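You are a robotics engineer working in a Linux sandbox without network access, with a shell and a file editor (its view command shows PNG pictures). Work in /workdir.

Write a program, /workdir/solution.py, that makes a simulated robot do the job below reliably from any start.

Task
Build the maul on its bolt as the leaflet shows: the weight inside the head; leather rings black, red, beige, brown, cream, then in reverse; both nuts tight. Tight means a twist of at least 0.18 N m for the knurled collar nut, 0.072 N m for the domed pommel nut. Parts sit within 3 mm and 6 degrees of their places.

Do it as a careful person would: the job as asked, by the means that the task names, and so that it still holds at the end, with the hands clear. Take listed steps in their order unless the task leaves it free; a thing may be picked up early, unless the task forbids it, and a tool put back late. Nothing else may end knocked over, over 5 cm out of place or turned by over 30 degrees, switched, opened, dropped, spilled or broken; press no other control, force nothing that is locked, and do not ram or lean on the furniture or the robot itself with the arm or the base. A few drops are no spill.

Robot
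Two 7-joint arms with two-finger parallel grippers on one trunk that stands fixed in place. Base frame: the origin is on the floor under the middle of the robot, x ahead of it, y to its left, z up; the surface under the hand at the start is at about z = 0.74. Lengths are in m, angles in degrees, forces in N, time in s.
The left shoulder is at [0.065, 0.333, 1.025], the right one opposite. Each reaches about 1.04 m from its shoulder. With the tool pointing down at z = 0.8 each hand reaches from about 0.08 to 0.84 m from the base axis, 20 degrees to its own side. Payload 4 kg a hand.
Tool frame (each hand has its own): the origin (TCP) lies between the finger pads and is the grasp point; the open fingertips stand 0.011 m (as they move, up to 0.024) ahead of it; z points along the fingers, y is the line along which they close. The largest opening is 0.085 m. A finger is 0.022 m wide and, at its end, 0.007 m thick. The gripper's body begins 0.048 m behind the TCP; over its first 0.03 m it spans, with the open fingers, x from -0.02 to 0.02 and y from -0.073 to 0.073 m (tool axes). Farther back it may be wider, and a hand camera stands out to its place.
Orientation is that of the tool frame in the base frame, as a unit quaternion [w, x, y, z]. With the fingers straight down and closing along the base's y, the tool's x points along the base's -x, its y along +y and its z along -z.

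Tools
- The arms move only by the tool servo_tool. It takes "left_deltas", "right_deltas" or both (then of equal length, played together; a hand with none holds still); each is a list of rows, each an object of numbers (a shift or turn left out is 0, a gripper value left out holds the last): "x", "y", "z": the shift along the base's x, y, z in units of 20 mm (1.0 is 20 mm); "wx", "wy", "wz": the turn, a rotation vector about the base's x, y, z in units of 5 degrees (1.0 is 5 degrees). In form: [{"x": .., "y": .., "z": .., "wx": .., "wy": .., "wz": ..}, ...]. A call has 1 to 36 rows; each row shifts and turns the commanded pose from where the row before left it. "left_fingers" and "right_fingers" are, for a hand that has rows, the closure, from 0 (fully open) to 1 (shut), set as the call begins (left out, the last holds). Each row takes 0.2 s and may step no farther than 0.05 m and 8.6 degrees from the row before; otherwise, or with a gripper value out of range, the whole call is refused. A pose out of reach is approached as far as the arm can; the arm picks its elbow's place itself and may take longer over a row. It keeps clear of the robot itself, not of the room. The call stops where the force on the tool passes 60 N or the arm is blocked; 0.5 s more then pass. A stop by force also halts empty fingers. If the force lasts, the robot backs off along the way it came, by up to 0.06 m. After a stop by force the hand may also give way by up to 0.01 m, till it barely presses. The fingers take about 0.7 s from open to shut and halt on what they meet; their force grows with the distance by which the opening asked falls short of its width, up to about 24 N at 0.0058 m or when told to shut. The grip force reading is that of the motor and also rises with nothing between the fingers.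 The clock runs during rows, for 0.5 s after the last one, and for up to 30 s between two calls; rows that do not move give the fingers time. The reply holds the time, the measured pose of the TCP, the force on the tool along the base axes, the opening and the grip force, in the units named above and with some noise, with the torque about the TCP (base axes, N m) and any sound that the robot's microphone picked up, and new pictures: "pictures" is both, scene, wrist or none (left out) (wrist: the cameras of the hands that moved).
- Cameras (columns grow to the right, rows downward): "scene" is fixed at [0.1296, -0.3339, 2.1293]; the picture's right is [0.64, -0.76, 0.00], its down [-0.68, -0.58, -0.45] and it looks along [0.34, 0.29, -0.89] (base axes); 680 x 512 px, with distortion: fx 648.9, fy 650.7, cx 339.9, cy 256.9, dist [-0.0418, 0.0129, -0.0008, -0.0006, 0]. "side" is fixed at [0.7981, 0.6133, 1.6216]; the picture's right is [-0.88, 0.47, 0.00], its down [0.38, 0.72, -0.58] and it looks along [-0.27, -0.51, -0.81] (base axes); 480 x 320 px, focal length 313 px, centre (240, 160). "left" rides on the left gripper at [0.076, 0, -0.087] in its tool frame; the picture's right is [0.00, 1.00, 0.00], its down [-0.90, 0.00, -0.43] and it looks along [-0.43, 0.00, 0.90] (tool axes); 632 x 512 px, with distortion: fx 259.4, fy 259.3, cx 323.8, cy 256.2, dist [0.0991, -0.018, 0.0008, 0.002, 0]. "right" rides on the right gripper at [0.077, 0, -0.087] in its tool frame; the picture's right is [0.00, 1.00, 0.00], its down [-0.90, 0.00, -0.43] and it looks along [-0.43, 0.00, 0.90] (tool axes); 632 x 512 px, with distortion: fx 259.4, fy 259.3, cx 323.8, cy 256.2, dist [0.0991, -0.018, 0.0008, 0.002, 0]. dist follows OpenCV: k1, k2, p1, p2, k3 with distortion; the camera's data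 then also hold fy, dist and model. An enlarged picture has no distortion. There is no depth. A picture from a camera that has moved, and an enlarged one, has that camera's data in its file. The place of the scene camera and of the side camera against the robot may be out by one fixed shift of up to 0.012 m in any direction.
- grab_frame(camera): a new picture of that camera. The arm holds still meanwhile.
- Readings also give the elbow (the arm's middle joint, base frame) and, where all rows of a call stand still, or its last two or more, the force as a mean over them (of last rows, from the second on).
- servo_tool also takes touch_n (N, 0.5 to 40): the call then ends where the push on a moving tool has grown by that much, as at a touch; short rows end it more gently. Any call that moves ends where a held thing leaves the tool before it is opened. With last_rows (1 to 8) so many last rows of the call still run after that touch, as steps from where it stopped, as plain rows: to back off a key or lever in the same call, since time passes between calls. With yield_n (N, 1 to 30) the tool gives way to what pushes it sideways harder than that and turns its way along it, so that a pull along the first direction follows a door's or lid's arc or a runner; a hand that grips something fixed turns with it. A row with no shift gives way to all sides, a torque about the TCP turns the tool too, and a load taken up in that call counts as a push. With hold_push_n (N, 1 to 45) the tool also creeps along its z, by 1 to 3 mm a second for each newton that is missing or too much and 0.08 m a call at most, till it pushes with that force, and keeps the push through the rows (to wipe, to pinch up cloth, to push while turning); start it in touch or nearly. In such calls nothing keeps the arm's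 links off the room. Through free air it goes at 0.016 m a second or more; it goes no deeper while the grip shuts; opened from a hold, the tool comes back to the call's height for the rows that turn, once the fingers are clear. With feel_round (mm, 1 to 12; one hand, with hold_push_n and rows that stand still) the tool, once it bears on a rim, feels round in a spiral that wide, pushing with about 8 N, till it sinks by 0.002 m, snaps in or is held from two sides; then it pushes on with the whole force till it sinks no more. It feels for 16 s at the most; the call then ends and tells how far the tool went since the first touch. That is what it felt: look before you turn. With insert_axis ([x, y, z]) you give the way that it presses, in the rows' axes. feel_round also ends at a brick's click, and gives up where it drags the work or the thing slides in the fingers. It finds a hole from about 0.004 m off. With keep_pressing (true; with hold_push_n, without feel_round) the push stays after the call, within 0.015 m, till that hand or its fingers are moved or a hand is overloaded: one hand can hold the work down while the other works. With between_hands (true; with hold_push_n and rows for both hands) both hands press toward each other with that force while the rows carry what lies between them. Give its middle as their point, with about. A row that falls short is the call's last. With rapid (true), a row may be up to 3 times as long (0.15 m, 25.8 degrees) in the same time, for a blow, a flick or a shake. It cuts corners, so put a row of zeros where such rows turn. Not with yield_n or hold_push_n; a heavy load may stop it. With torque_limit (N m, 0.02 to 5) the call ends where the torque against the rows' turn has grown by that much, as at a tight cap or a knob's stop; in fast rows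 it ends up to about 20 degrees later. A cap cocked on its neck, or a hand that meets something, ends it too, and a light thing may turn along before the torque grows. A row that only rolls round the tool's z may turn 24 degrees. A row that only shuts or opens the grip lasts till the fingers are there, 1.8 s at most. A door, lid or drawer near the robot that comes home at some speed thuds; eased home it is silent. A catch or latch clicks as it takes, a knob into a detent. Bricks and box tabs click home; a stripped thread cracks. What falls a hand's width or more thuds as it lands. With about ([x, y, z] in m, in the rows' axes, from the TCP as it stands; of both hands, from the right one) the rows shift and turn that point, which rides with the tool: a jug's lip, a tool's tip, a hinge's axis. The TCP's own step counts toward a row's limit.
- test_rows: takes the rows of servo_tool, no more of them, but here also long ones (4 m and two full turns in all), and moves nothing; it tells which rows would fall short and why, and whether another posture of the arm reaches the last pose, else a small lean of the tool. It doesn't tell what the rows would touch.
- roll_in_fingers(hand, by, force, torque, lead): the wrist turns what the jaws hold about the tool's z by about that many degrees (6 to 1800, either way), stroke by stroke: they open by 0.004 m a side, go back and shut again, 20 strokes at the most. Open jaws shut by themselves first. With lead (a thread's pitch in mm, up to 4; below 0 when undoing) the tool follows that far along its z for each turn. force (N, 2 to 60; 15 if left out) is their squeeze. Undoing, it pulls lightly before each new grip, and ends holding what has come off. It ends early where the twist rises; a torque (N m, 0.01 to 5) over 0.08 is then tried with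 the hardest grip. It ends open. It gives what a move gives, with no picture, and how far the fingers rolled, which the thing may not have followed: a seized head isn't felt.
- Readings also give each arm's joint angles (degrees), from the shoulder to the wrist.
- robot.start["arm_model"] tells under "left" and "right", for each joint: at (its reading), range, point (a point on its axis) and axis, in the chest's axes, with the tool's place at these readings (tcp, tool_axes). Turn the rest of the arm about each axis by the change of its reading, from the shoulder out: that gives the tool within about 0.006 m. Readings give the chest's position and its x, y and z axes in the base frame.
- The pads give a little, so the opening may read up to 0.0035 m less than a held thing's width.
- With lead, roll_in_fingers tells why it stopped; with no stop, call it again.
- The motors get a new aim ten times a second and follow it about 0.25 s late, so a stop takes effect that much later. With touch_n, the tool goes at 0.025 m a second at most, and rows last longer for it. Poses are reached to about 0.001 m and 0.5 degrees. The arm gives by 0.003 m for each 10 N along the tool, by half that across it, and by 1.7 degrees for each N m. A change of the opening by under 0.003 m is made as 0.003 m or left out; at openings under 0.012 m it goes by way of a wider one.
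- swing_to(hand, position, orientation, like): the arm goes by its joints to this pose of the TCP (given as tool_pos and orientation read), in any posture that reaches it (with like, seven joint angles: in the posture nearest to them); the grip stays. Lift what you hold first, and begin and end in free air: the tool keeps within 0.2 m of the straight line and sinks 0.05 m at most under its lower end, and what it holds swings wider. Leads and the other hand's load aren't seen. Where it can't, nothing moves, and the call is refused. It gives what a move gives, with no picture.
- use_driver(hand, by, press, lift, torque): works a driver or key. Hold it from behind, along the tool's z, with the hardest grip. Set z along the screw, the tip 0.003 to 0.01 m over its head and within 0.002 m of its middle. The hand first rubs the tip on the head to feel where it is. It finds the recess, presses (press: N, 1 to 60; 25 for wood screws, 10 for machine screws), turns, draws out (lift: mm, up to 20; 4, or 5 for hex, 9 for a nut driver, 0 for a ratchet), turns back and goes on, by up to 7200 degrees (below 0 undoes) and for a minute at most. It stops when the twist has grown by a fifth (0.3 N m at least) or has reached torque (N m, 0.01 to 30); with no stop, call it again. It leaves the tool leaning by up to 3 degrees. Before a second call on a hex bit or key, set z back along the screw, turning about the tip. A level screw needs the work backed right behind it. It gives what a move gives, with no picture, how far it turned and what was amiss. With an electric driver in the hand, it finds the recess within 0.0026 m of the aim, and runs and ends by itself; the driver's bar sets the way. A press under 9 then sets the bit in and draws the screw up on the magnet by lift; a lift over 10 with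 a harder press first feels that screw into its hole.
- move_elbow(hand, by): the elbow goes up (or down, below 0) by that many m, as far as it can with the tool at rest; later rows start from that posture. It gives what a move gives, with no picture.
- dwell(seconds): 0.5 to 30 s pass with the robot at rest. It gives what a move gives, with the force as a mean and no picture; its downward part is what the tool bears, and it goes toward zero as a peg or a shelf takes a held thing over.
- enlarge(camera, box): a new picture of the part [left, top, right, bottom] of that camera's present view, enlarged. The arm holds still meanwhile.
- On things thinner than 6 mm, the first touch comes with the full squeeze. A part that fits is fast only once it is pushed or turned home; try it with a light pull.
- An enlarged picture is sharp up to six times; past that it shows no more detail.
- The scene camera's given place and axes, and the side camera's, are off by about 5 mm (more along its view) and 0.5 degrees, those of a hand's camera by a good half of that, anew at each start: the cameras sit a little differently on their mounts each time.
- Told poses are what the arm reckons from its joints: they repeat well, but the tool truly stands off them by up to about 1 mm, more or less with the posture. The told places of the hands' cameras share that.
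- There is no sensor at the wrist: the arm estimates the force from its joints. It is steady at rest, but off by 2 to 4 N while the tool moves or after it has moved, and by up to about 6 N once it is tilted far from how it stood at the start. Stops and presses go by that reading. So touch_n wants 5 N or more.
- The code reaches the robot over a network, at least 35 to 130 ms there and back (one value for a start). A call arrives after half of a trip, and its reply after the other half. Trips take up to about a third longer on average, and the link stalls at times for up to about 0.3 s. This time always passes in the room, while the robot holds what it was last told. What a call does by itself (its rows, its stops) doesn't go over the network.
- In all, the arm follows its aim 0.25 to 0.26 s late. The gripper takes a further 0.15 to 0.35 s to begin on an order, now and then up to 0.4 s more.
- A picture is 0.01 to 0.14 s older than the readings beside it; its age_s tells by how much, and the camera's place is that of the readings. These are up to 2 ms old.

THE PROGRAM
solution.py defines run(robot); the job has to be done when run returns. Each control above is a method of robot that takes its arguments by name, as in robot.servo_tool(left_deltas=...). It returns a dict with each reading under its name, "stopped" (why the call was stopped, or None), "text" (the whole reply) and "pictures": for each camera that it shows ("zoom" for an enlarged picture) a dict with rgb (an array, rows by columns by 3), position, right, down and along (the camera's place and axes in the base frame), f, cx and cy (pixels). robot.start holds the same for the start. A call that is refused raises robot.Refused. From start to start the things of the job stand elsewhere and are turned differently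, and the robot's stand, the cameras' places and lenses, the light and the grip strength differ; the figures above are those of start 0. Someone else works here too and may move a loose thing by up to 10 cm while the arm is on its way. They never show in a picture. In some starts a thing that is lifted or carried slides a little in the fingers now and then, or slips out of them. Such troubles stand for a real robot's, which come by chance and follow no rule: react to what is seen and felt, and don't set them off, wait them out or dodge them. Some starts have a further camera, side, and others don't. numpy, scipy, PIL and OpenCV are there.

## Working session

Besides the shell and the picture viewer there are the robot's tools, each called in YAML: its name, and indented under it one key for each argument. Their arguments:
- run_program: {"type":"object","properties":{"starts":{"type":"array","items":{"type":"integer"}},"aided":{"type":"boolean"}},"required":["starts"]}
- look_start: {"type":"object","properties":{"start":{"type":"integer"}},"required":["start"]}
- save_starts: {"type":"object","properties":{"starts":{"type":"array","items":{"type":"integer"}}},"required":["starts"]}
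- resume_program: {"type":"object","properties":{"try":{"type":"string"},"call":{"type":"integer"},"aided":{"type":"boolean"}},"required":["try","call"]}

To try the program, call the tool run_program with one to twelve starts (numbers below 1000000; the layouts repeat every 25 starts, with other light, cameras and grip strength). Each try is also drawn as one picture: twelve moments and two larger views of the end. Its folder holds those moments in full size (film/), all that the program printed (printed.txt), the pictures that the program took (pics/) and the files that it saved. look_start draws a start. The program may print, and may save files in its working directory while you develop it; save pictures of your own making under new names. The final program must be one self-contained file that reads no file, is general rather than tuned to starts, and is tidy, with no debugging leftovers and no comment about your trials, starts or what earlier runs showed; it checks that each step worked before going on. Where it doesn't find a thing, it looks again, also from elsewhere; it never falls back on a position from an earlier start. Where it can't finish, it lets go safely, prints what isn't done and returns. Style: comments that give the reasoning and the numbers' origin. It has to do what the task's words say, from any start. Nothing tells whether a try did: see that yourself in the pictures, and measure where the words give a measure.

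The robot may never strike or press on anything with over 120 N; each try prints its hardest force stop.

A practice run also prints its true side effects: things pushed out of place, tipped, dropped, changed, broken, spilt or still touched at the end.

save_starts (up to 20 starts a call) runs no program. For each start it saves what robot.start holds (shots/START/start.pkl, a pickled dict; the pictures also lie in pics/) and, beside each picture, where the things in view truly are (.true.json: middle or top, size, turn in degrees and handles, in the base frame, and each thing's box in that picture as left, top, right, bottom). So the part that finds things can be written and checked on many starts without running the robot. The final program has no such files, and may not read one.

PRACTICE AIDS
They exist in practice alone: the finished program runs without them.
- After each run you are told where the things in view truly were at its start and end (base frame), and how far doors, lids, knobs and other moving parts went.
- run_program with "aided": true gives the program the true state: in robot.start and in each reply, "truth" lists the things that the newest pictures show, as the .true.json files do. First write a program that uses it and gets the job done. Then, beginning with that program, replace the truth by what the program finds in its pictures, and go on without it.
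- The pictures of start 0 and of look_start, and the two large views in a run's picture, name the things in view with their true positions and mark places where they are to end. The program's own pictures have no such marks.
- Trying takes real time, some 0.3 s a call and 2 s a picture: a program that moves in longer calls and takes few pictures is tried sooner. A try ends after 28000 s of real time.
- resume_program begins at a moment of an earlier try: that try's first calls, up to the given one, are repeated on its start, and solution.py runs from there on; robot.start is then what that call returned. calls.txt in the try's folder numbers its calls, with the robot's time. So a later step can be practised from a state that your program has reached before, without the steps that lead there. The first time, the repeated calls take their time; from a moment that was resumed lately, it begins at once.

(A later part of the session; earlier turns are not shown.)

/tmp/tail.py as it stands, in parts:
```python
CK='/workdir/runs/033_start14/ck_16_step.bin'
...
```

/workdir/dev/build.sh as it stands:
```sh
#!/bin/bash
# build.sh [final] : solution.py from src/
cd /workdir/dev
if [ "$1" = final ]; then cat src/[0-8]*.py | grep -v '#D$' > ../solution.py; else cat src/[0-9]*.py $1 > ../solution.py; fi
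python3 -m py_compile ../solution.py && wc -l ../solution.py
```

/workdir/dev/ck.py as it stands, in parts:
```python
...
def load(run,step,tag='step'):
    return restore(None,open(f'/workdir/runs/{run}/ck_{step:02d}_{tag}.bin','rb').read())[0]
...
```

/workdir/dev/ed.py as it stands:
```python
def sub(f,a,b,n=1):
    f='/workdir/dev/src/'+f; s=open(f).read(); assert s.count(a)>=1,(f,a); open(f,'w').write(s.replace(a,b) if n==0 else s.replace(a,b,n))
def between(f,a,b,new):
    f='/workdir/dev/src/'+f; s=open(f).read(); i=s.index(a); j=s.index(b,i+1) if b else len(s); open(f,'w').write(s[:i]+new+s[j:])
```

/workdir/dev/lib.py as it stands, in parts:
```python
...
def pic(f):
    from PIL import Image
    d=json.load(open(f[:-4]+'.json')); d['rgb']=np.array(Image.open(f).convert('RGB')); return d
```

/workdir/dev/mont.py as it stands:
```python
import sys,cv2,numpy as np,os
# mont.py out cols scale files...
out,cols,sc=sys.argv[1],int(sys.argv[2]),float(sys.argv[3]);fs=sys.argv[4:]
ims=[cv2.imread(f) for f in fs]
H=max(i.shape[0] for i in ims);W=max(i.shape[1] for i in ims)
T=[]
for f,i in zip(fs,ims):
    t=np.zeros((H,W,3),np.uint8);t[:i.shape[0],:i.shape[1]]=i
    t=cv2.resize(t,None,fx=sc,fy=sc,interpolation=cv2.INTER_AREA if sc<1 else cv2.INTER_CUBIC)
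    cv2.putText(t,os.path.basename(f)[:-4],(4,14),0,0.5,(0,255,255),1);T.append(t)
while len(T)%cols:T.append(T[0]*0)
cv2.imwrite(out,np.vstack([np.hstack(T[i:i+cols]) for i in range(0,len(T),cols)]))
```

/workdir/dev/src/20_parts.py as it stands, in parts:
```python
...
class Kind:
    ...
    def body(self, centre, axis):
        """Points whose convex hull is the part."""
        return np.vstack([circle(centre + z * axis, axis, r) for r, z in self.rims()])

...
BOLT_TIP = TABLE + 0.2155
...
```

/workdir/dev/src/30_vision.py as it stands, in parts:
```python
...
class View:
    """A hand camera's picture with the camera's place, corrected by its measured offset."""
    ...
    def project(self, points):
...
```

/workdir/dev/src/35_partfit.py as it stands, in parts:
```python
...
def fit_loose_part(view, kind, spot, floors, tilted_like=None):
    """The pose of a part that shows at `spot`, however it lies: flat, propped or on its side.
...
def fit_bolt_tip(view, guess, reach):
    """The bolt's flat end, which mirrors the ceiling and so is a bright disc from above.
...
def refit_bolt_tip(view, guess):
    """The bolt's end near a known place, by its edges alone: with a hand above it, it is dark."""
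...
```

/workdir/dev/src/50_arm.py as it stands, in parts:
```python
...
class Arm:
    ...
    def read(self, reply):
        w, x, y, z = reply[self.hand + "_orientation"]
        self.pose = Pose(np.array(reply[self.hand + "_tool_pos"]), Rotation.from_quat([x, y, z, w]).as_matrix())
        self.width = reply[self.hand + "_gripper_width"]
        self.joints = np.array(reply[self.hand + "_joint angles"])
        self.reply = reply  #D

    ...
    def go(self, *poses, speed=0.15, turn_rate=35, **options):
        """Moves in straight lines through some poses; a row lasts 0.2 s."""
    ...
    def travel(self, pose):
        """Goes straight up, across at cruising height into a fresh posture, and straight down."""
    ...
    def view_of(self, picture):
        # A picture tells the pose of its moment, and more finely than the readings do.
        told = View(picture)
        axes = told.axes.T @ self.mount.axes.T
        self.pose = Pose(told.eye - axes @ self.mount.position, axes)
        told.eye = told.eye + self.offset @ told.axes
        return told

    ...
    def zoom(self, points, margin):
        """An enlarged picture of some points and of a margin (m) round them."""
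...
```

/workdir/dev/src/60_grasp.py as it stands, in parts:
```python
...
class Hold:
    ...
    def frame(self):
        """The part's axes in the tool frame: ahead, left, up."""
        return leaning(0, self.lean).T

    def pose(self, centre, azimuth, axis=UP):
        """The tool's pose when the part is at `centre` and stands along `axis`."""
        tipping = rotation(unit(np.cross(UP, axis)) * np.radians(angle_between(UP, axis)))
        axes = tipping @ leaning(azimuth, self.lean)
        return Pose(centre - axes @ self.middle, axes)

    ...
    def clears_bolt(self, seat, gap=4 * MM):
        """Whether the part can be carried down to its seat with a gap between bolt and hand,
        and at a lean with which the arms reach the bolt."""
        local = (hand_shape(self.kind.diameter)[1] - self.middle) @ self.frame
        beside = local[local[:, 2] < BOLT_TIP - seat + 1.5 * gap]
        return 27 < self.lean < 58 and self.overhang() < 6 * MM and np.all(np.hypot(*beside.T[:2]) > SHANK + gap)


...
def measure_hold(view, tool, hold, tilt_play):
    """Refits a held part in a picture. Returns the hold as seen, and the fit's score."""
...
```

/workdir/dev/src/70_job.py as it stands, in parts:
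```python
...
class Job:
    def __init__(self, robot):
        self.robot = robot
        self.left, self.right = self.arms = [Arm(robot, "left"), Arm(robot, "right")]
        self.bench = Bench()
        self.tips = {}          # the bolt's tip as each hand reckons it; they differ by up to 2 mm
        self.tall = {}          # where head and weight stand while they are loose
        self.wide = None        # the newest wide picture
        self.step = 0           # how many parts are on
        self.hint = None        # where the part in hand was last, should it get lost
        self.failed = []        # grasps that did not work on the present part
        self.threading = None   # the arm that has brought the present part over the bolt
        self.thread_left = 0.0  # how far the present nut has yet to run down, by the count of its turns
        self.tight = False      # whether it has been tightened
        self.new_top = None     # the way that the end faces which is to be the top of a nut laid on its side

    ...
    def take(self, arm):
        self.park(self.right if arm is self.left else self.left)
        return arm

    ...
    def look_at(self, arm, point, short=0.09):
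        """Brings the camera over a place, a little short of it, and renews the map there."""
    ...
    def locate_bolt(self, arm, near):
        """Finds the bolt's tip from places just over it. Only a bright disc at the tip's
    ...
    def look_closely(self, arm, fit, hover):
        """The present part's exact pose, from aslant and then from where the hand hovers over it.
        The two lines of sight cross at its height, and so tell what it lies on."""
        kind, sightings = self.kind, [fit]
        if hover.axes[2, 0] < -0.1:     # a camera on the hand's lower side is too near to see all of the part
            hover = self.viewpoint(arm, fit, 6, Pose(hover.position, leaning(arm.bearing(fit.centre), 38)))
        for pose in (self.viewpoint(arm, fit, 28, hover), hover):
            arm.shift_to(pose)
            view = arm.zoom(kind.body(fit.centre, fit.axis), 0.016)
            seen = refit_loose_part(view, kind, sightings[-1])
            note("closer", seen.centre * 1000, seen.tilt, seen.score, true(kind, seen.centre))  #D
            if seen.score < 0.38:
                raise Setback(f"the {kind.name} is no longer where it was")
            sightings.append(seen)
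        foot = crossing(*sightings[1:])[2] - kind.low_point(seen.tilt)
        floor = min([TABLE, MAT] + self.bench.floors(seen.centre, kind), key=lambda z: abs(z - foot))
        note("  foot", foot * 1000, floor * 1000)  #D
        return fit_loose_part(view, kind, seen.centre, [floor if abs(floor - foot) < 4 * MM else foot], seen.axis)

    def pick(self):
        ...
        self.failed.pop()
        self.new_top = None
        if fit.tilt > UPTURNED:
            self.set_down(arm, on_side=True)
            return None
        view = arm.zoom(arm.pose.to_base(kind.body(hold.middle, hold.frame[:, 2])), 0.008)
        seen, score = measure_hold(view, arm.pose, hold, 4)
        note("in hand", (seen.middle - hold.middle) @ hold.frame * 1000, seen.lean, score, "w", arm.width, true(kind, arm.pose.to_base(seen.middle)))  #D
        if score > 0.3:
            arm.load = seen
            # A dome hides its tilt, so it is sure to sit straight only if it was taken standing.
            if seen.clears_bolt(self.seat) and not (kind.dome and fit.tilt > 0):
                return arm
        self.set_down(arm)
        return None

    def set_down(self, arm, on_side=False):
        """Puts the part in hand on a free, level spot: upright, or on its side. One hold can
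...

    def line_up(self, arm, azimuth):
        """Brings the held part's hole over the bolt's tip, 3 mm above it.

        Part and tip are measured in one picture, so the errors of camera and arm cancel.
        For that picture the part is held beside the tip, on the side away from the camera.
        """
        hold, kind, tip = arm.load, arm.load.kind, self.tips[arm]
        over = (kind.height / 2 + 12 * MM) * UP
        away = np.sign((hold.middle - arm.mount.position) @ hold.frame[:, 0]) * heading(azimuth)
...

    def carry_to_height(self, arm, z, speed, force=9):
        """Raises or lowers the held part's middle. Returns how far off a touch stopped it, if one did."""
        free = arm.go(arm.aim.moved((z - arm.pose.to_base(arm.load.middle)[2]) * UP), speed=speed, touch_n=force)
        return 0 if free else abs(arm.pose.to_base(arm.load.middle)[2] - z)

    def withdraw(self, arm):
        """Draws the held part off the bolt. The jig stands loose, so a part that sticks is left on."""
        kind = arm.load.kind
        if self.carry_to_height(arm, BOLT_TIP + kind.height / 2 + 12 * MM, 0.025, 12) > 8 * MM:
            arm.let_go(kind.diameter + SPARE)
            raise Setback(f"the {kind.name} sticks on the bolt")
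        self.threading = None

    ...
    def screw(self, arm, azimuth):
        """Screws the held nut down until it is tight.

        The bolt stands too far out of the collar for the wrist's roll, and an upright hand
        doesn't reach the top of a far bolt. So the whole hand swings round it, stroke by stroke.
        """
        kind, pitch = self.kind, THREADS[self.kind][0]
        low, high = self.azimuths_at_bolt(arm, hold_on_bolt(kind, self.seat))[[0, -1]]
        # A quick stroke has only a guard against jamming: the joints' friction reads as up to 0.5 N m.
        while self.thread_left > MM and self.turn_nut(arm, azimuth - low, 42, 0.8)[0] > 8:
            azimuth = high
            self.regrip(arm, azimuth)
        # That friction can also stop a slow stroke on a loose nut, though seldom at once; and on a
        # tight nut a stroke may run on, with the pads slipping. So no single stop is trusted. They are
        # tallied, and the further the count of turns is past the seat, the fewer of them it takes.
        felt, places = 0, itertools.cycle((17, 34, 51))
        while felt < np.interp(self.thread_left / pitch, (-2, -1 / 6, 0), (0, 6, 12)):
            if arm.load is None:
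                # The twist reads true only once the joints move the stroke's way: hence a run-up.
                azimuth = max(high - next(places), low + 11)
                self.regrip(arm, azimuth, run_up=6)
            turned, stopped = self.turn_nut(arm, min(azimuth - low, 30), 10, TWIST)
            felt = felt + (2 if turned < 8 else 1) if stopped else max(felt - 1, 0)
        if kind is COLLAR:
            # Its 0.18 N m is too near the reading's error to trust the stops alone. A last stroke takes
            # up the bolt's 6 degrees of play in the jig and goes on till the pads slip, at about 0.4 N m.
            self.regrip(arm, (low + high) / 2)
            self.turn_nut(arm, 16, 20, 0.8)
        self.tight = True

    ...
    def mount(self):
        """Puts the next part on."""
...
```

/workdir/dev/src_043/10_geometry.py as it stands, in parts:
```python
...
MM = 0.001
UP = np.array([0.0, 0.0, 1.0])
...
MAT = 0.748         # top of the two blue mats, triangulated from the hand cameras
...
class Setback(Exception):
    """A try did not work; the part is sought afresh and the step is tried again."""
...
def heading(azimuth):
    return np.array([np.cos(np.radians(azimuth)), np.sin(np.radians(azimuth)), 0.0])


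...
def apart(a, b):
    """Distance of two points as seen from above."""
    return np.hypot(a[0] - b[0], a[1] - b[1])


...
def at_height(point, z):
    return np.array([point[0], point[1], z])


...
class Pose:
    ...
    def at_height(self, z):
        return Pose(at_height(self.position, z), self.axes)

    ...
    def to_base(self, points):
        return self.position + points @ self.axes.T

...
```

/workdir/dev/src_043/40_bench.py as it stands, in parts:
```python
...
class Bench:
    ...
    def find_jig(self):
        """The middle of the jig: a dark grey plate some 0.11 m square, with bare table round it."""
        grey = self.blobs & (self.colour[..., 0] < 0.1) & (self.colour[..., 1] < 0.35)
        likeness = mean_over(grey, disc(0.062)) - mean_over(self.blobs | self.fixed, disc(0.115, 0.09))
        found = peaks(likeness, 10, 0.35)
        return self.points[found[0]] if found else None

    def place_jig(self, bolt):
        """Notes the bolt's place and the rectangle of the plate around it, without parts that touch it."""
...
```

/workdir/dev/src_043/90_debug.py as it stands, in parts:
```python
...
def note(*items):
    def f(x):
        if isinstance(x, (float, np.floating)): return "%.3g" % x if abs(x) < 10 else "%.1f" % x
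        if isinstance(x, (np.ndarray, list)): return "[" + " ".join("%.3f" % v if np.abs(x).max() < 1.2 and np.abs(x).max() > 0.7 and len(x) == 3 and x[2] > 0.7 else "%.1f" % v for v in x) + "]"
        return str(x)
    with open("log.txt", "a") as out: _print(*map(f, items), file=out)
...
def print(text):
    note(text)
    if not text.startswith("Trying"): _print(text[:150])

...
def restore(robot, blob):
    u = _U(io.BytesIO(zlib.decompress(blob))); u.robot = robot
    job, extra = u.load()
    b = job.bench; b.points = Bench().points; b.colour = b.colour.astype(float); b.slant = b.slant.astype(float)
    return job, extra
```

```bash
cd /workdir; awk '/===== 2 /{p=1} p' runs/044_start68/log.txt | grep -v lowered | cut -c1-150 | head -48
```

```text
===== 2 nylon head 253.1 128.5
checkpoint 2 step t 253.1
identify nylon head [771.4 439.6 771.8] 15.3 0.7  colour [51.1 20.9 9.0]
closer [771.5 440.9 771.8] 15.3 0.706 
closer [771.7 440.2 772.0] 15.3 0.678 
  foot 739.8 740.0
final [771.7 440.2 772.0] 15.3 0.678 
grasp left az -4.39 lean 50 roll 2.91e-18 overhang -21.5
in hand [-0.6 0.0 -0.7] 50.1 0.69 w 0.0515 
line up [0.0 0.0 -0.1] 50.1 0.714 tip [12.8 1.2 -0.0] 0.126
set down at [0.538 0.264 0.774] lean 50.1 side False
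swing refused 3 [23.0 19.9 -0.8 102.9 0.2 7.2 0.2] [40.2 21.0 2.5 101.4 54.0 69.3 -115.5]
left STOP stopped in row 8 (left hand): the force on the tool changed by as much as was asked; the commanded pose now li [0.532 0.257 0.797] [2.2 0.5 
tip [626.1 81.6 955.5] 0.963
tip [625.7 81.6 955.5] 0.947
tip [625.9 80.9 955.5] 0.978
tip [625.7 80.9 955.5] 0.978
Trying again: the bolt's tip was not where it had been.
identify nylon head [539.2 264.7 774.2] 0 0.677  colour [44.1 18.5 11.9]
closer [538.1 266.1 773.9] 0 0.759 
closer [538.3 266.0 774.2] 0 0.693 
  foot 747.9 748.0
final [538.3 266.0 774.2] 0 0.693 
grasp left az 60.0 lean 50 roll -2.78e-17 overhang -21.5
in hand [-1.1 0.0 -0.0] 50.1 0.708 w 0.0512 
swing refused 3 [42.8 20.9 6.2 101.5 52.8 68.3 -114.4] [23.1 20.0 -0.5 103.1 -0.7 6.8 0.9]
line up [-0.0 -0.0 -0.1] 50.1 0.721 tip [6.9 -7.6 0.0] 0.151
set down at [0.494 0.138 0.766] lean 50.1 side False
left STOP stopped in row 8 (left hand): the held thing left the tool; the commanded pose is now the measured one [0.487 0.133 0.828] [2.4 2.5 -1.5]
TEXT heard: thud
Trying again: the nylon head slipped out of the fingers.
identify nylon head [498.6 140.4 766.2] 0 0.733  colour [52.2 21.7 9.2]
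closer [504.0 137.1 782.0] 0 0.0116 
Trying again: the nylon head is no longer where it was.
identify nylon head [490.9 43.5 766.2] 0 0.687  colour [59.5 20.6 11.1]
closer [490.9 44.5 766.1] 0 0.76 
closer [490.8 43.9 766.4] 0 0.717 
  foot 739.3 740.0
final [490.8 43.9 766.4] 0 0.717 
grasp left az 0 lean 50 roll 2.78e-17 overhang -21.5
in hand [-0.2 -0.0 0.0] 49.9 0.746 w 0.0512 
line up [-0.0 0.0 -0.1] 49.9 0.717 tip [8.8 -7.8 0.0] 0.149
set down at [0.538 0.264 0.774] lean 49.9 side False
tip [625.6 81.7 955.5] 0.921
tip [625.7 81.7 955.5] 0.962
tip [625.7 81.2 955.5] 0.959
tip [625.4 80.8 955.5] 0.968
Trying again: the bolt's tip was not where it had been.
```

View /workdir/runs/044_start68/film.png

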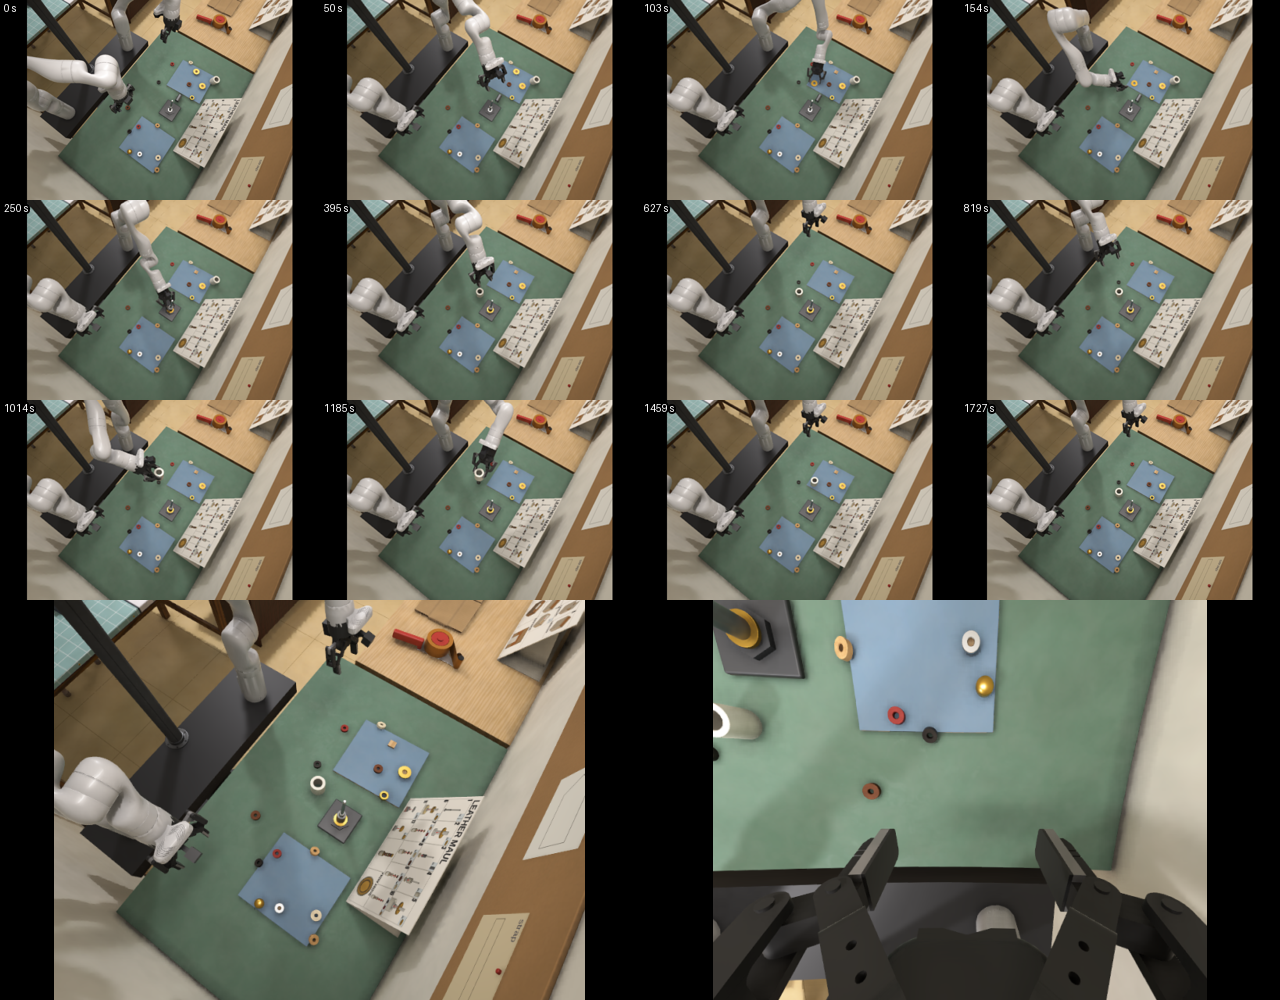

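```bash
cd /workdir; grep -n "^line up" runs/044_start68/log.txt | head -5 | cut -c1-100;  grep -n "^line up" runs/044_start64/log.txt | head -4 | cut -c1-100; ls runs/044_start68/pics | head -5; cat dev/lib.py; python3 - <<'E'
import json,glob,numpy as np
for run,tip in (("044_start68",(0.6257,0.081)),("044_start64",(0.675,-0.17))):
    out=[]
    for f in sorted(glob.glob(f"/workdir/runs/{run}/pics/*zoom*.json")):
        if "true" in f: continue
        j=json.load(open(f)); p=np.array(j["position"])
        if np.hypot(p[0]-tip[0],p[1]-tip[1])<0.06 and p[2]>1.0: out.append((f.split("/")[-1][:-5],np.round(p[2],3)))
    print(run,[(a,float(b)) for a,b in out[:16]])
E
```

```text
21:line up [-0.0 0.0 -0.1] 50.5 0.807 tip [3.9 -9.8 -0.0] 0.157
35:line up [-0.0 -0.0 -0.3] 50.6 0.792 tip [0.1 -0.2 -0.0] 0.453
50:line up [-0.0 -0.0 -0.0] 51.9 0.878 tip [0.2 0.3 0.0] 0.621
65:line up [0.0 0.0 -0.1] 50.1 0.714 tip [12.8 1.2 -0.0] 0.126
82:line up [-0.0 -0.0 -0.1] 50.1 0.721 tip [6.9 -7.6 0.0] 0.151
23:line up [-0.0 0.0 -0.1] 50.2 0.796 tip [0.3 -0.4 -0.0] 0.832
38:line up [0.1 0.1 1.2] 48.5 0.39 tip [-0.9 0.3 0.0] 0.595
44:line up [-0.1 0.1 0.6] 48.2 0.416 tip [-8.0 -3.5 0.0] 0.218
68:line up [0.0 0.0 0.0] 49.9 0.875 tip [0.3 -0.1 0.0] 0.875
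000_left.json
000_left.png
000_right.json
000_right.png
000_scene.json
import glob,json
exec(''.join(open(f).read() for f in sorted(glob.glob('/workdir/dev/src/[0-8]*.py'))),globals())
def note(*a): pass
def pic(f):
    from PIL import Image
    d=json.load(open(f[:-4]+'.json')); d['rgb']=np.array(Image.open(f).convert('RGB')); return d
044_start68 [('034_zoom', 1.11), ('036_zoom', 1.11), ('045_zoom', 1.11), ('047_zoom', 1.111), ('077_zoom', 1.101), ('098_zoom', 1.109), ('100_zoom', 1.11), ('1017_zoom', 1.125), ('1036_zoom', 1.11), ('1038_zoom', 1.11), ('1045_zoom', 1.11), ('1047_zoom', 1.111), ('108_zoom', 1.111), ('111_zoom', 1.112), ('135_zoom', 1.106), ('170_zoom', 1.127)]
044_start64 [('040_zoom', 1.11), ('042_zoom', 1.11), ('051_zoom', 1.111), ('053_zoom', 1.111), ('084_zoom', 1.1), ('119_zoom', 1.127), ('126_zoom', 1.126), ('145_zoom', 1.11), ('147_zoom', 1.11), ('155_zoom', 1.111), ('157_zoom', 1.11), ('198_zoom', 1.128), ('229_zoom', 1.126), ('261_zoom', 1.101), ('301_zoom', 1.107), ('513_zoom', 1.109)]
```

```bash
cd /workdir; P=runs/044_start68/pics; python3 dev/mont.py view/m.png 3 0.62 $P/077_zoom.png $P/135_zoom.png $P/170_zoom.png $P/1017_zoom.png runs/044_start64/pics/119_zoom.png runs/044_start64/pics/126_zoom.png
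```

```text
(no output)
```

View /workdir/view/m.png

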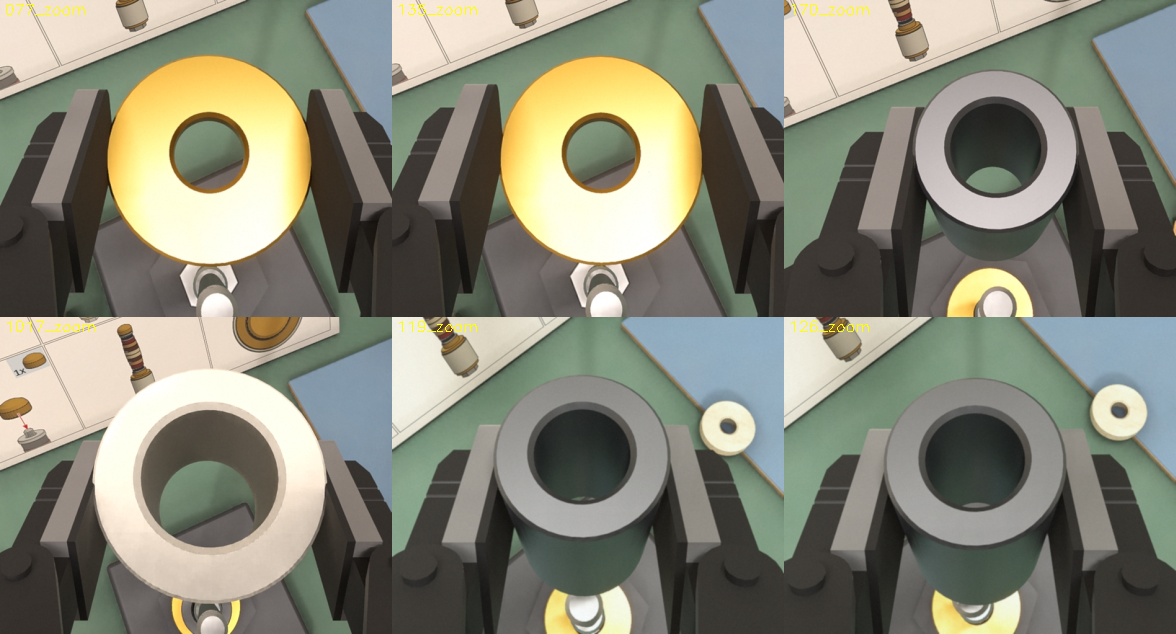

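```bash
cd /workdir; grep -h calib runs/044_start68/log.txt; grep -h calib runs/04[34]_start*/log.txt | tr -d '[]' | awk '{print $4}' | sort -n | awk '{a[NR]=$1} END{print a[1],a[2],a[3],a[int(NR/2)],a[NR-2],a[NR-1],a[NR]}'; awk '/===== 1 /{p=1} /===== 2 /{p=0} p' runs/044_start64/log.txt | cut -c1-140 | head -24; cd dev; OMP_NUM_THREADS=1 python3 - <<'E'
from lib import *
for f in ("077","135","170","1017"):
    p=pic(f"/workdir/runs/044_start68/pics/{f}_zoom.png")
    print(f, {k:v for k,v in p.items() if k in("f","cx","cy","box")}, View(p).project(np.array([[0.6257,0.081,BOLT_TIP]])))
E
```

```text
calib left [-3.0 -2.4 7.6] 0.499
calib left [-3.0 -2.4 7.6] 0.42
calib right [-1.2 1.5 -5.0] 0.554
calib right [-1.2 1.5 -5.1] 0.572
-3.1 -3.1 -2.4 0.1 3.1 4.1 4.1
===== 1 steel weight 106.7 48.1
checkpoint 1 step t 106.7
identify steel weight [789.0 -16.6 773.9] 0 0.6  colour [7.0 18.6 17.6]
closer [788.6 -16.8 772.8] 0 0.575 
closer [790.8 -17.6 773.9] 0 0.769 
  foot 740.1 740.0
final [794.9 -18.4 767.8] 6.3 0.415 
grasp left az 4.86 lean 50 roll -0.0284 overhang -21.5
in hand [1.7 -0.0 0.8] 49.6 0.344 w 0.0296 
line up [0.1 0.1 1.2] 48.5 0.39 tip [-0.9 0.3 0.0] 0.595
  lowered 976.5 short 0 F [-1.2 1.6 2.5] 
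left STOP stopped in row 5 (left hand): the force on the tool changed by as much as was asked; the commanded pose now li [0.664 -0.162 0.995
  lowered 869.0 short 108.3 F [0.0 1.7 1.0] 
   miss [-1.4 0.8 -0.6] 4 0.025
   miss [-1.6 0.4 -0.5] 2 0.06
line up [-0.1 0.1 0.6] 48.2 0.416 tip [-8.0 -3.5 0.0] 0.218
set down at [0.542 -0.108 0.766] lean 48.2 side False
   miss [-1.7 1.1 -0.9] 2 0.15
   miss [0.7 -0.2 -1.5] 5 0.22
tip [673.2 -168.8 955.5] 0.948
tip [673.8 -170.0 955.5] 0.964
tip [673.5 -169.4 955.5] 0.971
tip [673.1 -169.4 955.5] 0.96
Trying again: the bolt's tip was not where it had been.
077 {'f': 831.3, 'cx': 322.2, 'cy': 31.2} [[328.97189582 459.95825384]]
135 {'f': 856.2, 'cx': 322.4, 'cy': 19.2} [[322.22996939 456.07044822]]
170 {'f': 931.2, 'cx': 322.8, 'cy': 54.9} [[325.3787952  459.80336926]]
1017 {'f': 729.7, 'cx': 322.8, 'cy': 97.5} [[327.83614258 472.40923941]]
```

```bash
cd /workdir; python3 - <<'E'
import glob,re
for f in sorted(glob.glob("runs/0[34][0-9]_start*/log.txt")):
    L=open(f).read().split("\n"); name=""
    for i,l in enumerate(L):
        if l.startswith("====="): name=" ".join(l.split()[2:4])
        if l.startswith("final") and L[i-1].startswith("  foot"):
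            g=lambda s:[float(x) for x in re.findall(r"-?[\d.]+(?:e-?\d+)?",s.split("{")[0])]
            a,b,ft=g(L[i-2]),g(l),g(L[i-1])
            if abs(a[2]-b[2])>2 or a[4]-b[4]>0.08:
                e=lambda s:(re.findall(r"err \S+ \S+ (\S+)",s) or ["?"])[0]
                print(f[5:-8],name,"seen z %.0f t %.0f s %.2f err %s | foot %.1f | final z %.0f t %.0f s %.2f err %s"%(a[2],a[3],a[4],e(L[i-2]),ft[0],b[2],b[3],b[4],e(l)))
E
cat runs/04[34]_start*/log.txt | grep -c "^final"; awk '/===== 11 /{p=1} /===== 12 /{p=0} /===== 13 /{p=1} /===== 14 /{p=0} p' runs/044_start64/log.txt | grep -vE "lowered|miss|checkp" | cut -c1-120 | head -44
```

```text
040_start14  seen z 763 t 90 s 0.58 err 7.0 | foot 740.8 | final z 756 t 87 s 0.57 err 0.0
043_start0 brass plate seen z 759 t 0 s 0.88 err -0.3 | foot 751.8 | final z 753 t 6 s 0.34 err -6.4
044_start53 pommel nut seen z 764 t 0 s 0.64 err ? | foot 747.2 | final z 756 t 0 s 0.55 err ?
044_start62 steel weight seen z 754 t 90 s 0.75 err ? | foot 729.9 | final z 746 t 89 s 0.42 err ?
044_start64 steel weight seen z 774 t 0 s 0.77 err ? | foot 740.1 | final z 768 t 6 s 0.41 err ?
044_start64 brown ring seen z 753 t 0 s 0.88 err ? | foot 743.5 | final z 746 t 0 s 0.23 err ?
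044_start70 pommel nut seen z 763 t 0 s 0.61 err ? | foot 748.8 | final z 757 t 0 s 0.59 err ?
347
===== 11 brown ring 963.1 997.2
identify brown ring [633.1 4.7 753.0] 0 0.726  colour [-55.1 57.4 -7.3]
closer [633.1 4.3 752.2] 0 0.729 
closer [634.9 3.5 752.8] 0 0.883 
  foot 743.5 740.0
final [634.8 3.3 745.5] 0 0.235 
Trying again: there is no room round the brown ring.
identify brown ring [633.2 4.6 753.0] 0 0.723  colour [-54.7 57.5 -6.9]
closer [633.5 3.9 752.5] 0 0.769 
closer [634.2 3.6 752.9] 0 0.893 
  foot 746.1 748.0
final [634.2 3.6 752.9] 0 0.893 
grasp left az 0 lean 38 roll 0 overhang -1.5
in hand [1.5 -0.0 -0.4] 38.4 0.782 w 0.0328 
left STOP stopped in row 8 (left hand): the held thing left the tool; the commanded pose is now the measured one [0.628 
TEXT heard: thud
Trying again: the brown ring slipped out of the fingers.
identify brown ring [637.1 1.1 753.0] 0 0.75  colour [-54.7 57.6 -7.0]
closer [637.5 0.2 752.6] 0 0.79 
closer [638.4 -0.4 752.8] 0 0.877 
  foot 745.7 748.0
final [638.4 -0.4 752.8] 0 0.877 
grasp left az 0 lean 38 roll -2.78e-17 overhang -1.5
in hand [1.2 -0.0 -0.1] 38.3 0.758 w 0.0328 
line up [0.0 0.0 -0.0] 38.3 0.763 tip [-0.1 0.3 -0.0] 0.895
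on bolt [-0.6 0.5 -1.7] 0.6 
===== 13 red ring 1081.5 1115.8
identify red ring [566.6 -434.2 755.9] 9.03 0.801  colour [-65.8 93.2 8.5]
closer [564.6 -436.3 753.2] 0 0.858 
closer [565.1 -435.9 752.9] 0 0.906 
  foot 746.8 748.0
final [565.1 -435.9 752.9] 0 0.906 
grasp right az 60.0 lean 38 roll 0 overhang -1.5
Trying again: the fingers shut to 0.0 mm on the red ring.
identify red ring [619.2 -501.9 753.1] 0 0.767  colour [-74.9 100.5 6.2]
closer [618.2 -503.6 753.2] 0 0.826 
closer [618.2 -504.1 752.9] 0 0.921 
  foot 748.0 748.0
final [618.2 -504.1 752.9] 0 0.921 
grasp right az 0 lean 38 roll 0 overhang -1.5
in hand [1.3 -0.1 0.2] 38.3 0.829 w 0.0291 
line up [0.0 0.0 0.1] 37.6 0.814 tip [-0.3 -0.0 -0.0] 0.935
on bolt [0.127 0.203 0.748] 0.623 
```

```bash
cd /workdir; echo "in hand:"; cat runs/04[34]_start*/log.txt | grep "^in hand" | tr -d '[]' | awk '{print $7}' | sort -n | head -14 | tr '\n' ' '; echo; echo "line up hold:";  cat runs/04[34]_start*/log.txt | grep "^line up" | tr -d '[]' | awk '{print $7}' | sort -n | head -10 | tr '\n' ' '; echo; echo "tip:"; for d in runs/04[34]_start*; do [ $d = runs/044_start68 ] || cat $d/log.txt; done | grep "^line up" | awk '{print $NF}' | sort -n | head -12 | tr '\n' ' '; echo; echo "tip shift"; cat runs/04[34]_start*/log.txt | grep "^line up" | tr -d '[]' | awk '$NF>0.45{print sqrt($9^2+$10^2)}' | sort -n | awk '{a[NR]=$1} END{print NR, a[int(NR/2)],a[int(NR*.9)],a[int(NR*.98)],a[NR]}'; echo closer; cat runs/04[34]_start*/log.txt | grep "^closer" | tr -d '[]' | awk '{print $6}' | sort -n | head -12 | tr '\n' ' '; echo; echo "on bolt";  cat runs/04[34]_start*/log.txt | grep "^on bolt" | tr -d '[]' | awk '{print $6"/"$5}' | sort -n | head -14 | tr '\n' ' '; echo;  cat runs/04[34]_start*/log.txt | grep "^on bolt" | tr -d '[]'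 | awk '$6>0.33 && $5<7{print $5}' | sort -n | awk '{a[NR]=$1} END{print NR, a[1],a[2],a[NR-3],a[NR-2],a[NR-1],a[NR]}'; grep -c "lowered.*short [1-9][0-9]" runs/04[34]_start*/log.txt | grep -v ":0"
```

```text
in hand:
0.133 0.344 0.479 0.558 0.622 0.643 0.657 0.662 0.667 0.67 0.677 0.677 0.678 0.678 
line up hold:
0.39 0.416 0.536 0.637 0.637 0.65 0.654 0.656 0.658 0.659 
tip:
0.218 0.5 0.522 0.541 0.589 0.595 0.621 0.628 0.643 0.651 0.656 0.666 
tip shift
298 0.282843 0.583095 0.9 1.41421
closer
0.0116 0.0465 0.536 0.564 0.575 0.575 0.586 0.597 0.607 0.608 0.608 0.609 
on bolt
0.399/-1.0 0.42/-0.5 0.423/2.1 0.438/-0.7 0.442/-0.8 0.451/1.095 0.462/0.0 0.464/0.3 0.473/0.857 0.474/-0.1 0.475/0.7 0.475/1.119 0.485/0.2 0.492/-0.6 
291 -2.1 -2.1 1.6 1.8 1.9 2.1
runs/043_start13/log.txt:2
runs/043_start17/log.txt:1
runs/044_start64/log.txt:1
```

```bash
cd /workdir; grep -B7 -A3 "lowered.*short [1-9][0-9]" runs/043_start13/log.txt runs/043_start17/log.txt -h | cut -c1-135 | grep -v miss | head -44
```

```text
  lowered 976.5 short 0 F [1.1 -0.7 -0.6] {err -28.3 21.1 -17.6 tilt 0 yaw 135.0}
  lowered 869.0 short 0 F [0.0 -0.4 -0.1] {err -28.3 20.9 -125.3 tilt 0 yaw 135.0}
  lowered 861.0 short 0 F [-2.2 0.4 2.0] {err -28.3 21.1 -133.1 tilt 0 yaw 135.0}
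  lowered 851.0 short 0 F [-1.4 0.3 0.8] {err -27.7 20.9 -142.9 tilt 0 yaw 135.0}
  lowered 843.0 short 0 F [-1.6 1.3 7.2] {err -27.4 20.8 -146.1 tilt 0 yaw 135.0}
left STOP stopped in row 3 (left hand): the force on the tool changed by as much as was asked; the commanded pose now li [0.621 -0.068 
  lowered 796.7 short 50.3 F [0.6 1.6 1.2] {err -27.6 20.5 -147.0 tilt 0 yaw 135.0}
line up [-0.4 -0.0 -3.2] 50.7 0.688 tip [0.2 -0.0 0.0] 0.713
  lowered 976.5 short 0 F [-2.0 0.4 -1.0] {err -26.8 20.5 -14.2 tilt 0 yaw 136.0}
  lowered 869.0 short 0 F [-0.6 1.3 0.7] {err -26.9 20.4 -121.0 tilt 0 yaw 136.0}
--
grasp left az 0 lean 50 roll -6.94e-18 overhang 4
in hand [-1.3 -0.0 -0.5] 50.3 0.9 w 0.0475 {err 1.2 -1.1 0.6 tilt 0 yaw -87.0}
line up [-0.5 -0.0 -5.6] 52.4 0.723 tip [-0.1 0.1 0.0] 0.75
  lowered 953.5 short 0 F [-0.1 0.8 0.3] {err -26.7 19.6 -10.4 tilt 1 yaw -116.0}
  lowered 846.0 short 0 F [-0.6 0.6 0.5] {err 1.2 -0.9 78.9 tilt 0 yaw -172.0}
  lowered 838.0 short 0 F [-2.6 0.9 1.9] {err 1.2 -0.0 72.9 tilt 0 yaw -172.0}
left STOP stopped in row 3 (left hand): the force on the tool changed by as much as was asked; the commanded pose now li [0.619 -0.066 
  lowered 825.7 short 13.3 F [-1.7 0.9 1.4] {err 1.7 -0.3 72.0 tilt 0 yaw -172.0}
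line up [-0.3 -0.0 -0.9] 58.6 0.787 tip [-0.1 -0.0 0.0] 0.766
Trying again: the brass plate has shifted in the fingers.
set down at [0.474 0.018 0.743] lean 52.4 side False
--
grasp left az 0 lean 50 roll 0 overhang 4
in hand [-1.5 0.0 -0.6] 50.0 0.9 w 0.0481 {err 1.9 1.5 0.3 tilt 0 yaw -89.0}
line up [-0.0 0.0 -0.1] 50.4 0.811 tip [-0.1 -0.4 0.0] 0.71
  lowered 953.5 short 0 F [1.0 0.5 2.3] {err -29.3 16.7 -18.4 tilt 0 yaw -120.0}
  lowered 846.0 short 0 F [0.5 1.9 1.3] {err 1.9 0.5 78.4 tilt 0 yaw -113.0}
  lowered 838.0 short 0 F [-0.8 0.9 2.1] {err 2.0 0.3 72.4 tilt 0 yaw -113.0}
left STOP stopped in row 3 (left hand): the force on the tool changed by as much as was asked; the commanded pose now li [0.620 -0.015 
  lowered 829.3 short 10.1 F [-3.3 0.7 3.0] {err 2.0 0.0 72.4 tilt 0 yaw -113.0}
line up [0.0 0.0 -0.0] 50.9 0.806 tip [0.1 0.0 0.0] 0.756
  lowered 953.5 short 0 F [-0.5 0.9 1.8] {err -28.0 17.1 -15.8 tilt 1 yaw -120.0}
```

```bash
cd /workdir/dev; cp -r src src_044; python3 - <<'E'
from ed import *
sub("50_arm.py", "@ self.mount.axes\n        pixels", "@ self.mount.axes - self.offset\n        pixels")
sub("70_job.py", """        return fit_loose_part(view, kind, seen.centre, [floor if abs(floor - foot) < 4 * MM else foot], seen.axis)
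""", """        settled = fit_loose_part(view, kind, seen.centre, [floor if abs(floor - foot) < 4 * MM else foot], seen.axis)
        # A millimetre's error in one line of sight moves the crossing by four, so the picture may overrule it.
        return settled if settled.score > seen.score - 0.15 else seen
""")
sub("70_job.py", "(0, 6, 12)):", "(0, 6, 18)):")
sub("70_job.py", """        if score > 0.3:
            arm.load = seen""", """        if score > 0.4:
            arm.load = seen""")
between("70_job.py", "    def line_up(self, arm, azimuth):", "    def carry_to_height(", '''    def sight_tip(self, arm, azimuth):
        """Measures the held part and the bolt's tip in one picture, so that the errors of camera
        and arm cancel. Returns the tip's place, or None if it doesn't show where it was.

        For that picture the part is held beside the tip, on the side away from the camera.
        """
        hold, kind, tip = arm.load, arm.load.kind, self.tips[arm]
        away = np.sign((hold.middle - arm.mount.position) @ hold.frame[:, 0]) * heading(azimuth)
        for gap in (9 * MM, 18 * MM):
            beyond = hold.pose(tip + (kind.height / 2 + 12 * MM) * UP + (kind.radius + gap) * away, azimuth)
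            if self.threading:
                self.withdraw(arm)
            if apart(arm.pose.to_base(hold.middle), tip) < kind.radius + gap:
                arm.go(beyond, speed=0.06)
            else:
                arm.travel(beyond)
            self.hint = at_height(tip, MAT)
            view = arm.zoom(np.vstack([arm.pose.to_base(kind.body(hold.middle, hold.frame[:, 2])), tip]), 0.012)
            seen, score = measure_hold(view, arm.pose, hold, 3)
            end = refit_bolt_tip(view, tip)
            if end.score < 0.45:
                end = refit_bolt_tip(view, fit_bolt_tip(view, tip, 0.012).centre)
            note("line up", (seen.middle - hold.middle) @ hold.frame * 1000, seen.lean, score, "tip", (end.centre - tip) * 1000, end.score)  #D
            if score < 0.25 or not seen.clears_bolt(self.seat):
                raise Setback(f"the {kind.name} has shifted in the fingers")
            arm.load = seen
            if end.score >= 0.45:
                return end.centre
        return None

    def line_up(self, arm, azimuth):
        """Brings the held part's hole over the bolt's tip, 3 mm above it."""
        if (tip := self.sight_tip(arm, azimuth)) is not None:
            self.tips[arm] = tip
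        elif not self.bolt_checked:
            self.set_down(arm)
            self.find_bolt_again(arm)
            raise Setback("the bolt's tip did not show where it had been")
        # A bolt that has just been found with the hand empty is known well enough for the hole's chamfer.
        self.threading, self.bolt_checked = arm, False
        hold, over = arm.load, self.tips[arm] + arm.load.kind.height / 2 * UP
        arm.go(*(hold.pose(over + gap * UP, azimuth) for gap in (12 * MM, 3 * MM)), speed=0.05)

    def find_bolt_again(self, arm):
        self.look_at(arm, self.bench.bolt, short=0.035)
        jig = self.bench.find_jig()
        for hand in (self.right, self.left):
            self.locate_bolt(self.take(hand), self.bench.bolt if jig is None else jig)
        self.bench.place_jig(self.tips[self.left])
        self.bolt_checked = True

''')
sub("70_job.py", """        self.thread_left = 0.0  #""", """        self.bolt_checked = False   # whether the bolt has been found anew since a part last came to it
        self.thread_left = 0.0  #""")
E
grep -n "def carry_to_height" src/70_job.py; grep -n "def find_bolt_again" src/70_job.py; cat res.sh x7.py; cat ed.py
```

```text
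418:    def carry_to_height(self, arm, z, speed, force=9):
410:    def find_bolt_again(self, arm):
#!/bin/bash
# res.sh RUN STEP [tail] : build for resuming at a step; prints the call number
cd /workdir/dev
n=$(printf %02d $2)
(echo; echo "CK='/workdir/runs/$1/ck_${n}_step.bin'"; cat ${3:-x2.py}) > /tmp/tail.py
./build.sh /tmp/tail.py
t=$(grep "^checkpoint $2 step" ../runs/$1/log.txt | awk '{print $NF}')
awk -v t=$t '$2<=t+0.05{c=$0} END{print "call", c}' ../runs/$1/calls.txt

def run(robot):
    job, extra = restore(robot, open(CK, "rb").read())
    job.thread_left = 0; job.tight = False
    for a in job.arms: a.read(robot.start); a.aim = a.pose
    try:
        job.mount()
    except Unfinished as e: print(str(e))
def sub(f,a,b,n=1):
    f='/workdir/dev/src/'+f; s=open(f).read(); assert s.count(a)>=1,(f,a); open(f,'w').write(s.replace(a,b) if n==0 else s.replace(a,b,n))
def between(f,a,b,new):
    f='/workdir/dev/src/'+f; s=open(f).read(); i=s.index(a); j=s.index(b,i+1) if b else len(s); open(f,'w').write(s[:i]+new+s[j:])
```

```bash
cd /workdir/dev; python3 - <<'E'
from ed import *
between("70_job.py", "        for gap in (9 * MM, 18 * MM):\n            beyond", "            self.hint = at_height(tip, MAT)", '''        over = tip + (kind.height / 2 + 12 * MM) * UP
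        poses = [hold.pose(over + (kind.radius + gap) * away, azimuth) for gap in (9 * MM, 18 * MM)]
        if self.threading:
            self.withdraw(arm)
        else:
            arm.travel(poses[0])
        for pose in poses:
            if pose is not arm.aim:
                arm.go(pose, speed=0.06)
''')
sub("70_job.py", """            if pose is not arm.aim:
                arm.go(pose, speed=0.06)
""", """            arm.go(pose, speed=0.06)
""")
E
cat > x8.py <<'E'

def run(robot):
    job, extra = restore(robot, open(CK, "rb").read())
    job.bolt_checked = False
    for a in job.arms: a.read(robot.start); a.aim = a.pose
    try:
        job.mount(); job.step += 1
        # pretend that the jig was somewhere else
        d = np.array([0.04, -0.05, 0])
        for a in job.arms: job.tips[a] = job.tips[a] + d
        job.bench.place_jig(job.bench.bolt + d)
        note("===== shifted")
        job.mount()
        print("done")
    except Unfinished as e: print(str(e))
E
./res.sh 044_start68 2 x8.py
```

```text
1801 ../solution.py
call 148 253.1 s servo_tool
```

resume_program:
  try: "044_start68"
  call: 148

```text
start 68: the program ran to its end; ended at 437 s after 115 calls; force stops 0; side effects: none; picture: runs/045_start68/film.png
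truly, at the start (base frame, m): brass head plate middle [0.625, 0.434, 0.759], turned -87.0 degrees; nylon head middle [0.771, 0.44, 0.772], turned 10.0 degrees; brass head plate middle [0.719, 0.358, 0.759], turned -87.0 degrees; steel weight middle [0.627, 0.186, 0.755], turned -177.0 degrees; black leather ring middle [0.485, -0.19, 0.751], turned -62.0 degrees; red leather ring middle [0.441, 0.393, 0.745], turned 16.0 degrees; beige leather ring middle [0.765, -0.28, 0.751], turned -116.0 degrees; brown leather ring middle [0.633, 0.318, 0.753], turned -102.0 degrees; cream leather ring middle [0.732, -0.218, 0.753], turned 159.0 degrees; cream leather ring middle [0.55, 0.48, 0.751], turned -172.0 degrees; brown leather ring middle [0.375, -0.068, 0.745], turned 94.0 degrees; beige leather ring middle [0.614, -0.055, 0.751], turned 101.0 degrees; red leather ring middle [0.516, -0.132, 0.753], turned -68.0 degrees; black leather ring middle [0.441, 0.211, 0.745], turned -41.0 degrees; butt washer middle [0.625, -0.265, 0.758], turned -90.0 degrees; knurled collar nut middle [0.703, 0.241, 0.754], turned -127.0 degrees
truly, at the end (base frame, m): brass head plate middle [0.626, 0.08, 0.767], turned 118.0 degrees; nylon head middle [0.626, 0.081, 0.796], turned -17.0 degrees; brass head plate middle [0.626, 0.081, 0.825], turned -107.0 degrees; steel weight middle [0.626, 0.08, 0.796], turned 76.0 degrees; black leather ring middle [0.485, -0.19, 0.751], turned -62.0 degrees; red leather ring middle [0.441, 0.393, 0.745], turned 16.0 degrees; beige leather ring middle [0.765, -0.28, 0.751], turned -116.0 degrees; brown leather ring middle [0.633, 0.318, 0.753], turned -102.0 degrees; cream leather ring middle [0.732, -0.218, 0.753], turned 159.0 degrees;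 cream leather ring middle [0.55, 0.48, 0.751], turned -172.0 degrees; brown leather ring middle [0.375, -0.068, 0.745], turned 94.0 degrees; beige leather ring middle [0.614, -0.055, 0.751], turned 101.0 degrees; red leather ring middle [0.516, -0.132, 0.753], turned -68.0 degrees; black leather ring middle [0.441, 0.211, 0.745], turned -41.0 degrees; butt washer middle [0.625, -0.265, 0.758], turned -90.0 degrees; knurled collar nut middle [0.703, 0.241, 0.754], turned -127.0 degrees
done
```

```bash
cd /workdir; grep -E "line up|tip|Trying|on bolt|=====|set down|STOP" runs/045_start68/log.txt | cut -c1-110; dev/build.sh
```

```text
line up [-0.0 0.0 -0.0] 50.0 0.707 tip [0.1 -0.2 -0.0] 0.688
on bolt [0.3 1.2 0.1] 0.677 
===== shifted
line up [0.2 0.0 -0.1] 49.9 0.856 tip [2.5 11.2 0.0] 0.115
line up [0.2 0.0 -0.1] 49.7 0.842 tip [-2.4 4.5 0.0] 0.165
set down at [0.496 0.140 0.748] lean 49.7 side False
tip [625.7 81.6 955.5] 0.967
tip [625.8 81.6 955.5] 0.952
tip [625.8 80.9 955.5] 0.981
tip [625.6 81.0 955.5] 0.977
Trying again: the bolt's tip did not show where it had been.
line up [0.0 -0.0 -0.3] 50.8 0.793 tip [0.5 -0.1 0.0] 0.852
on bolt [0.1 0.8 -0.5] 0.569 
1784 ../solution.py
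```

```bash
cd /workdir; python3 - <<'E'
import glob,re,numpy as np,collections
R=collections.defaultdict(list)
for f in sorted(glob.glob("runs/0[2-4][0-9]_start*/log.txt")):
    L=open(f).read().split("\n"); name=""
    for i,l in enumerate(L):
        if l.startswith("====="): name=l.split()[3]+" "+l.split()[2][:3]
        if "held thing left" in l and name:
            p=[float(x) for x in re.findall(r"\[([^\]]*)\]",l)[0].split()]
            for m in L[i+1:]:
                if m.startswith("====="): break
                if m.startswith("identify"):
                    g=[float(x) for x in re.findall(r"-?[\d.]+(?:e-?\d+)?",m.split("{")[0].split("colour")[0])]
                    if g[4]>0.5:
                        R[name if "ring" not in name else "ring"].append((p[2],np.hypot(g[0]/1e3-p[0],g[1]/1e3-p[1]))); break
for k,v in R.items(): print(k,len(v)," ".join("%.2f:%d"%(z,d*100) for z,d in sorted(set((round(z,2),round(d,2)) for z,d in v))))
E
```

```text
Traceback (most recent call last):
  File "<stdin>", line 6, in <module>
IndexError: list index out of range
```

```bash
cd /workdir; python3 dev/mont.py view/m.png 2 0.8 runs/044_start64/film/09_* runs/044_start64/film/11_*
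```

```text
(no output)
```

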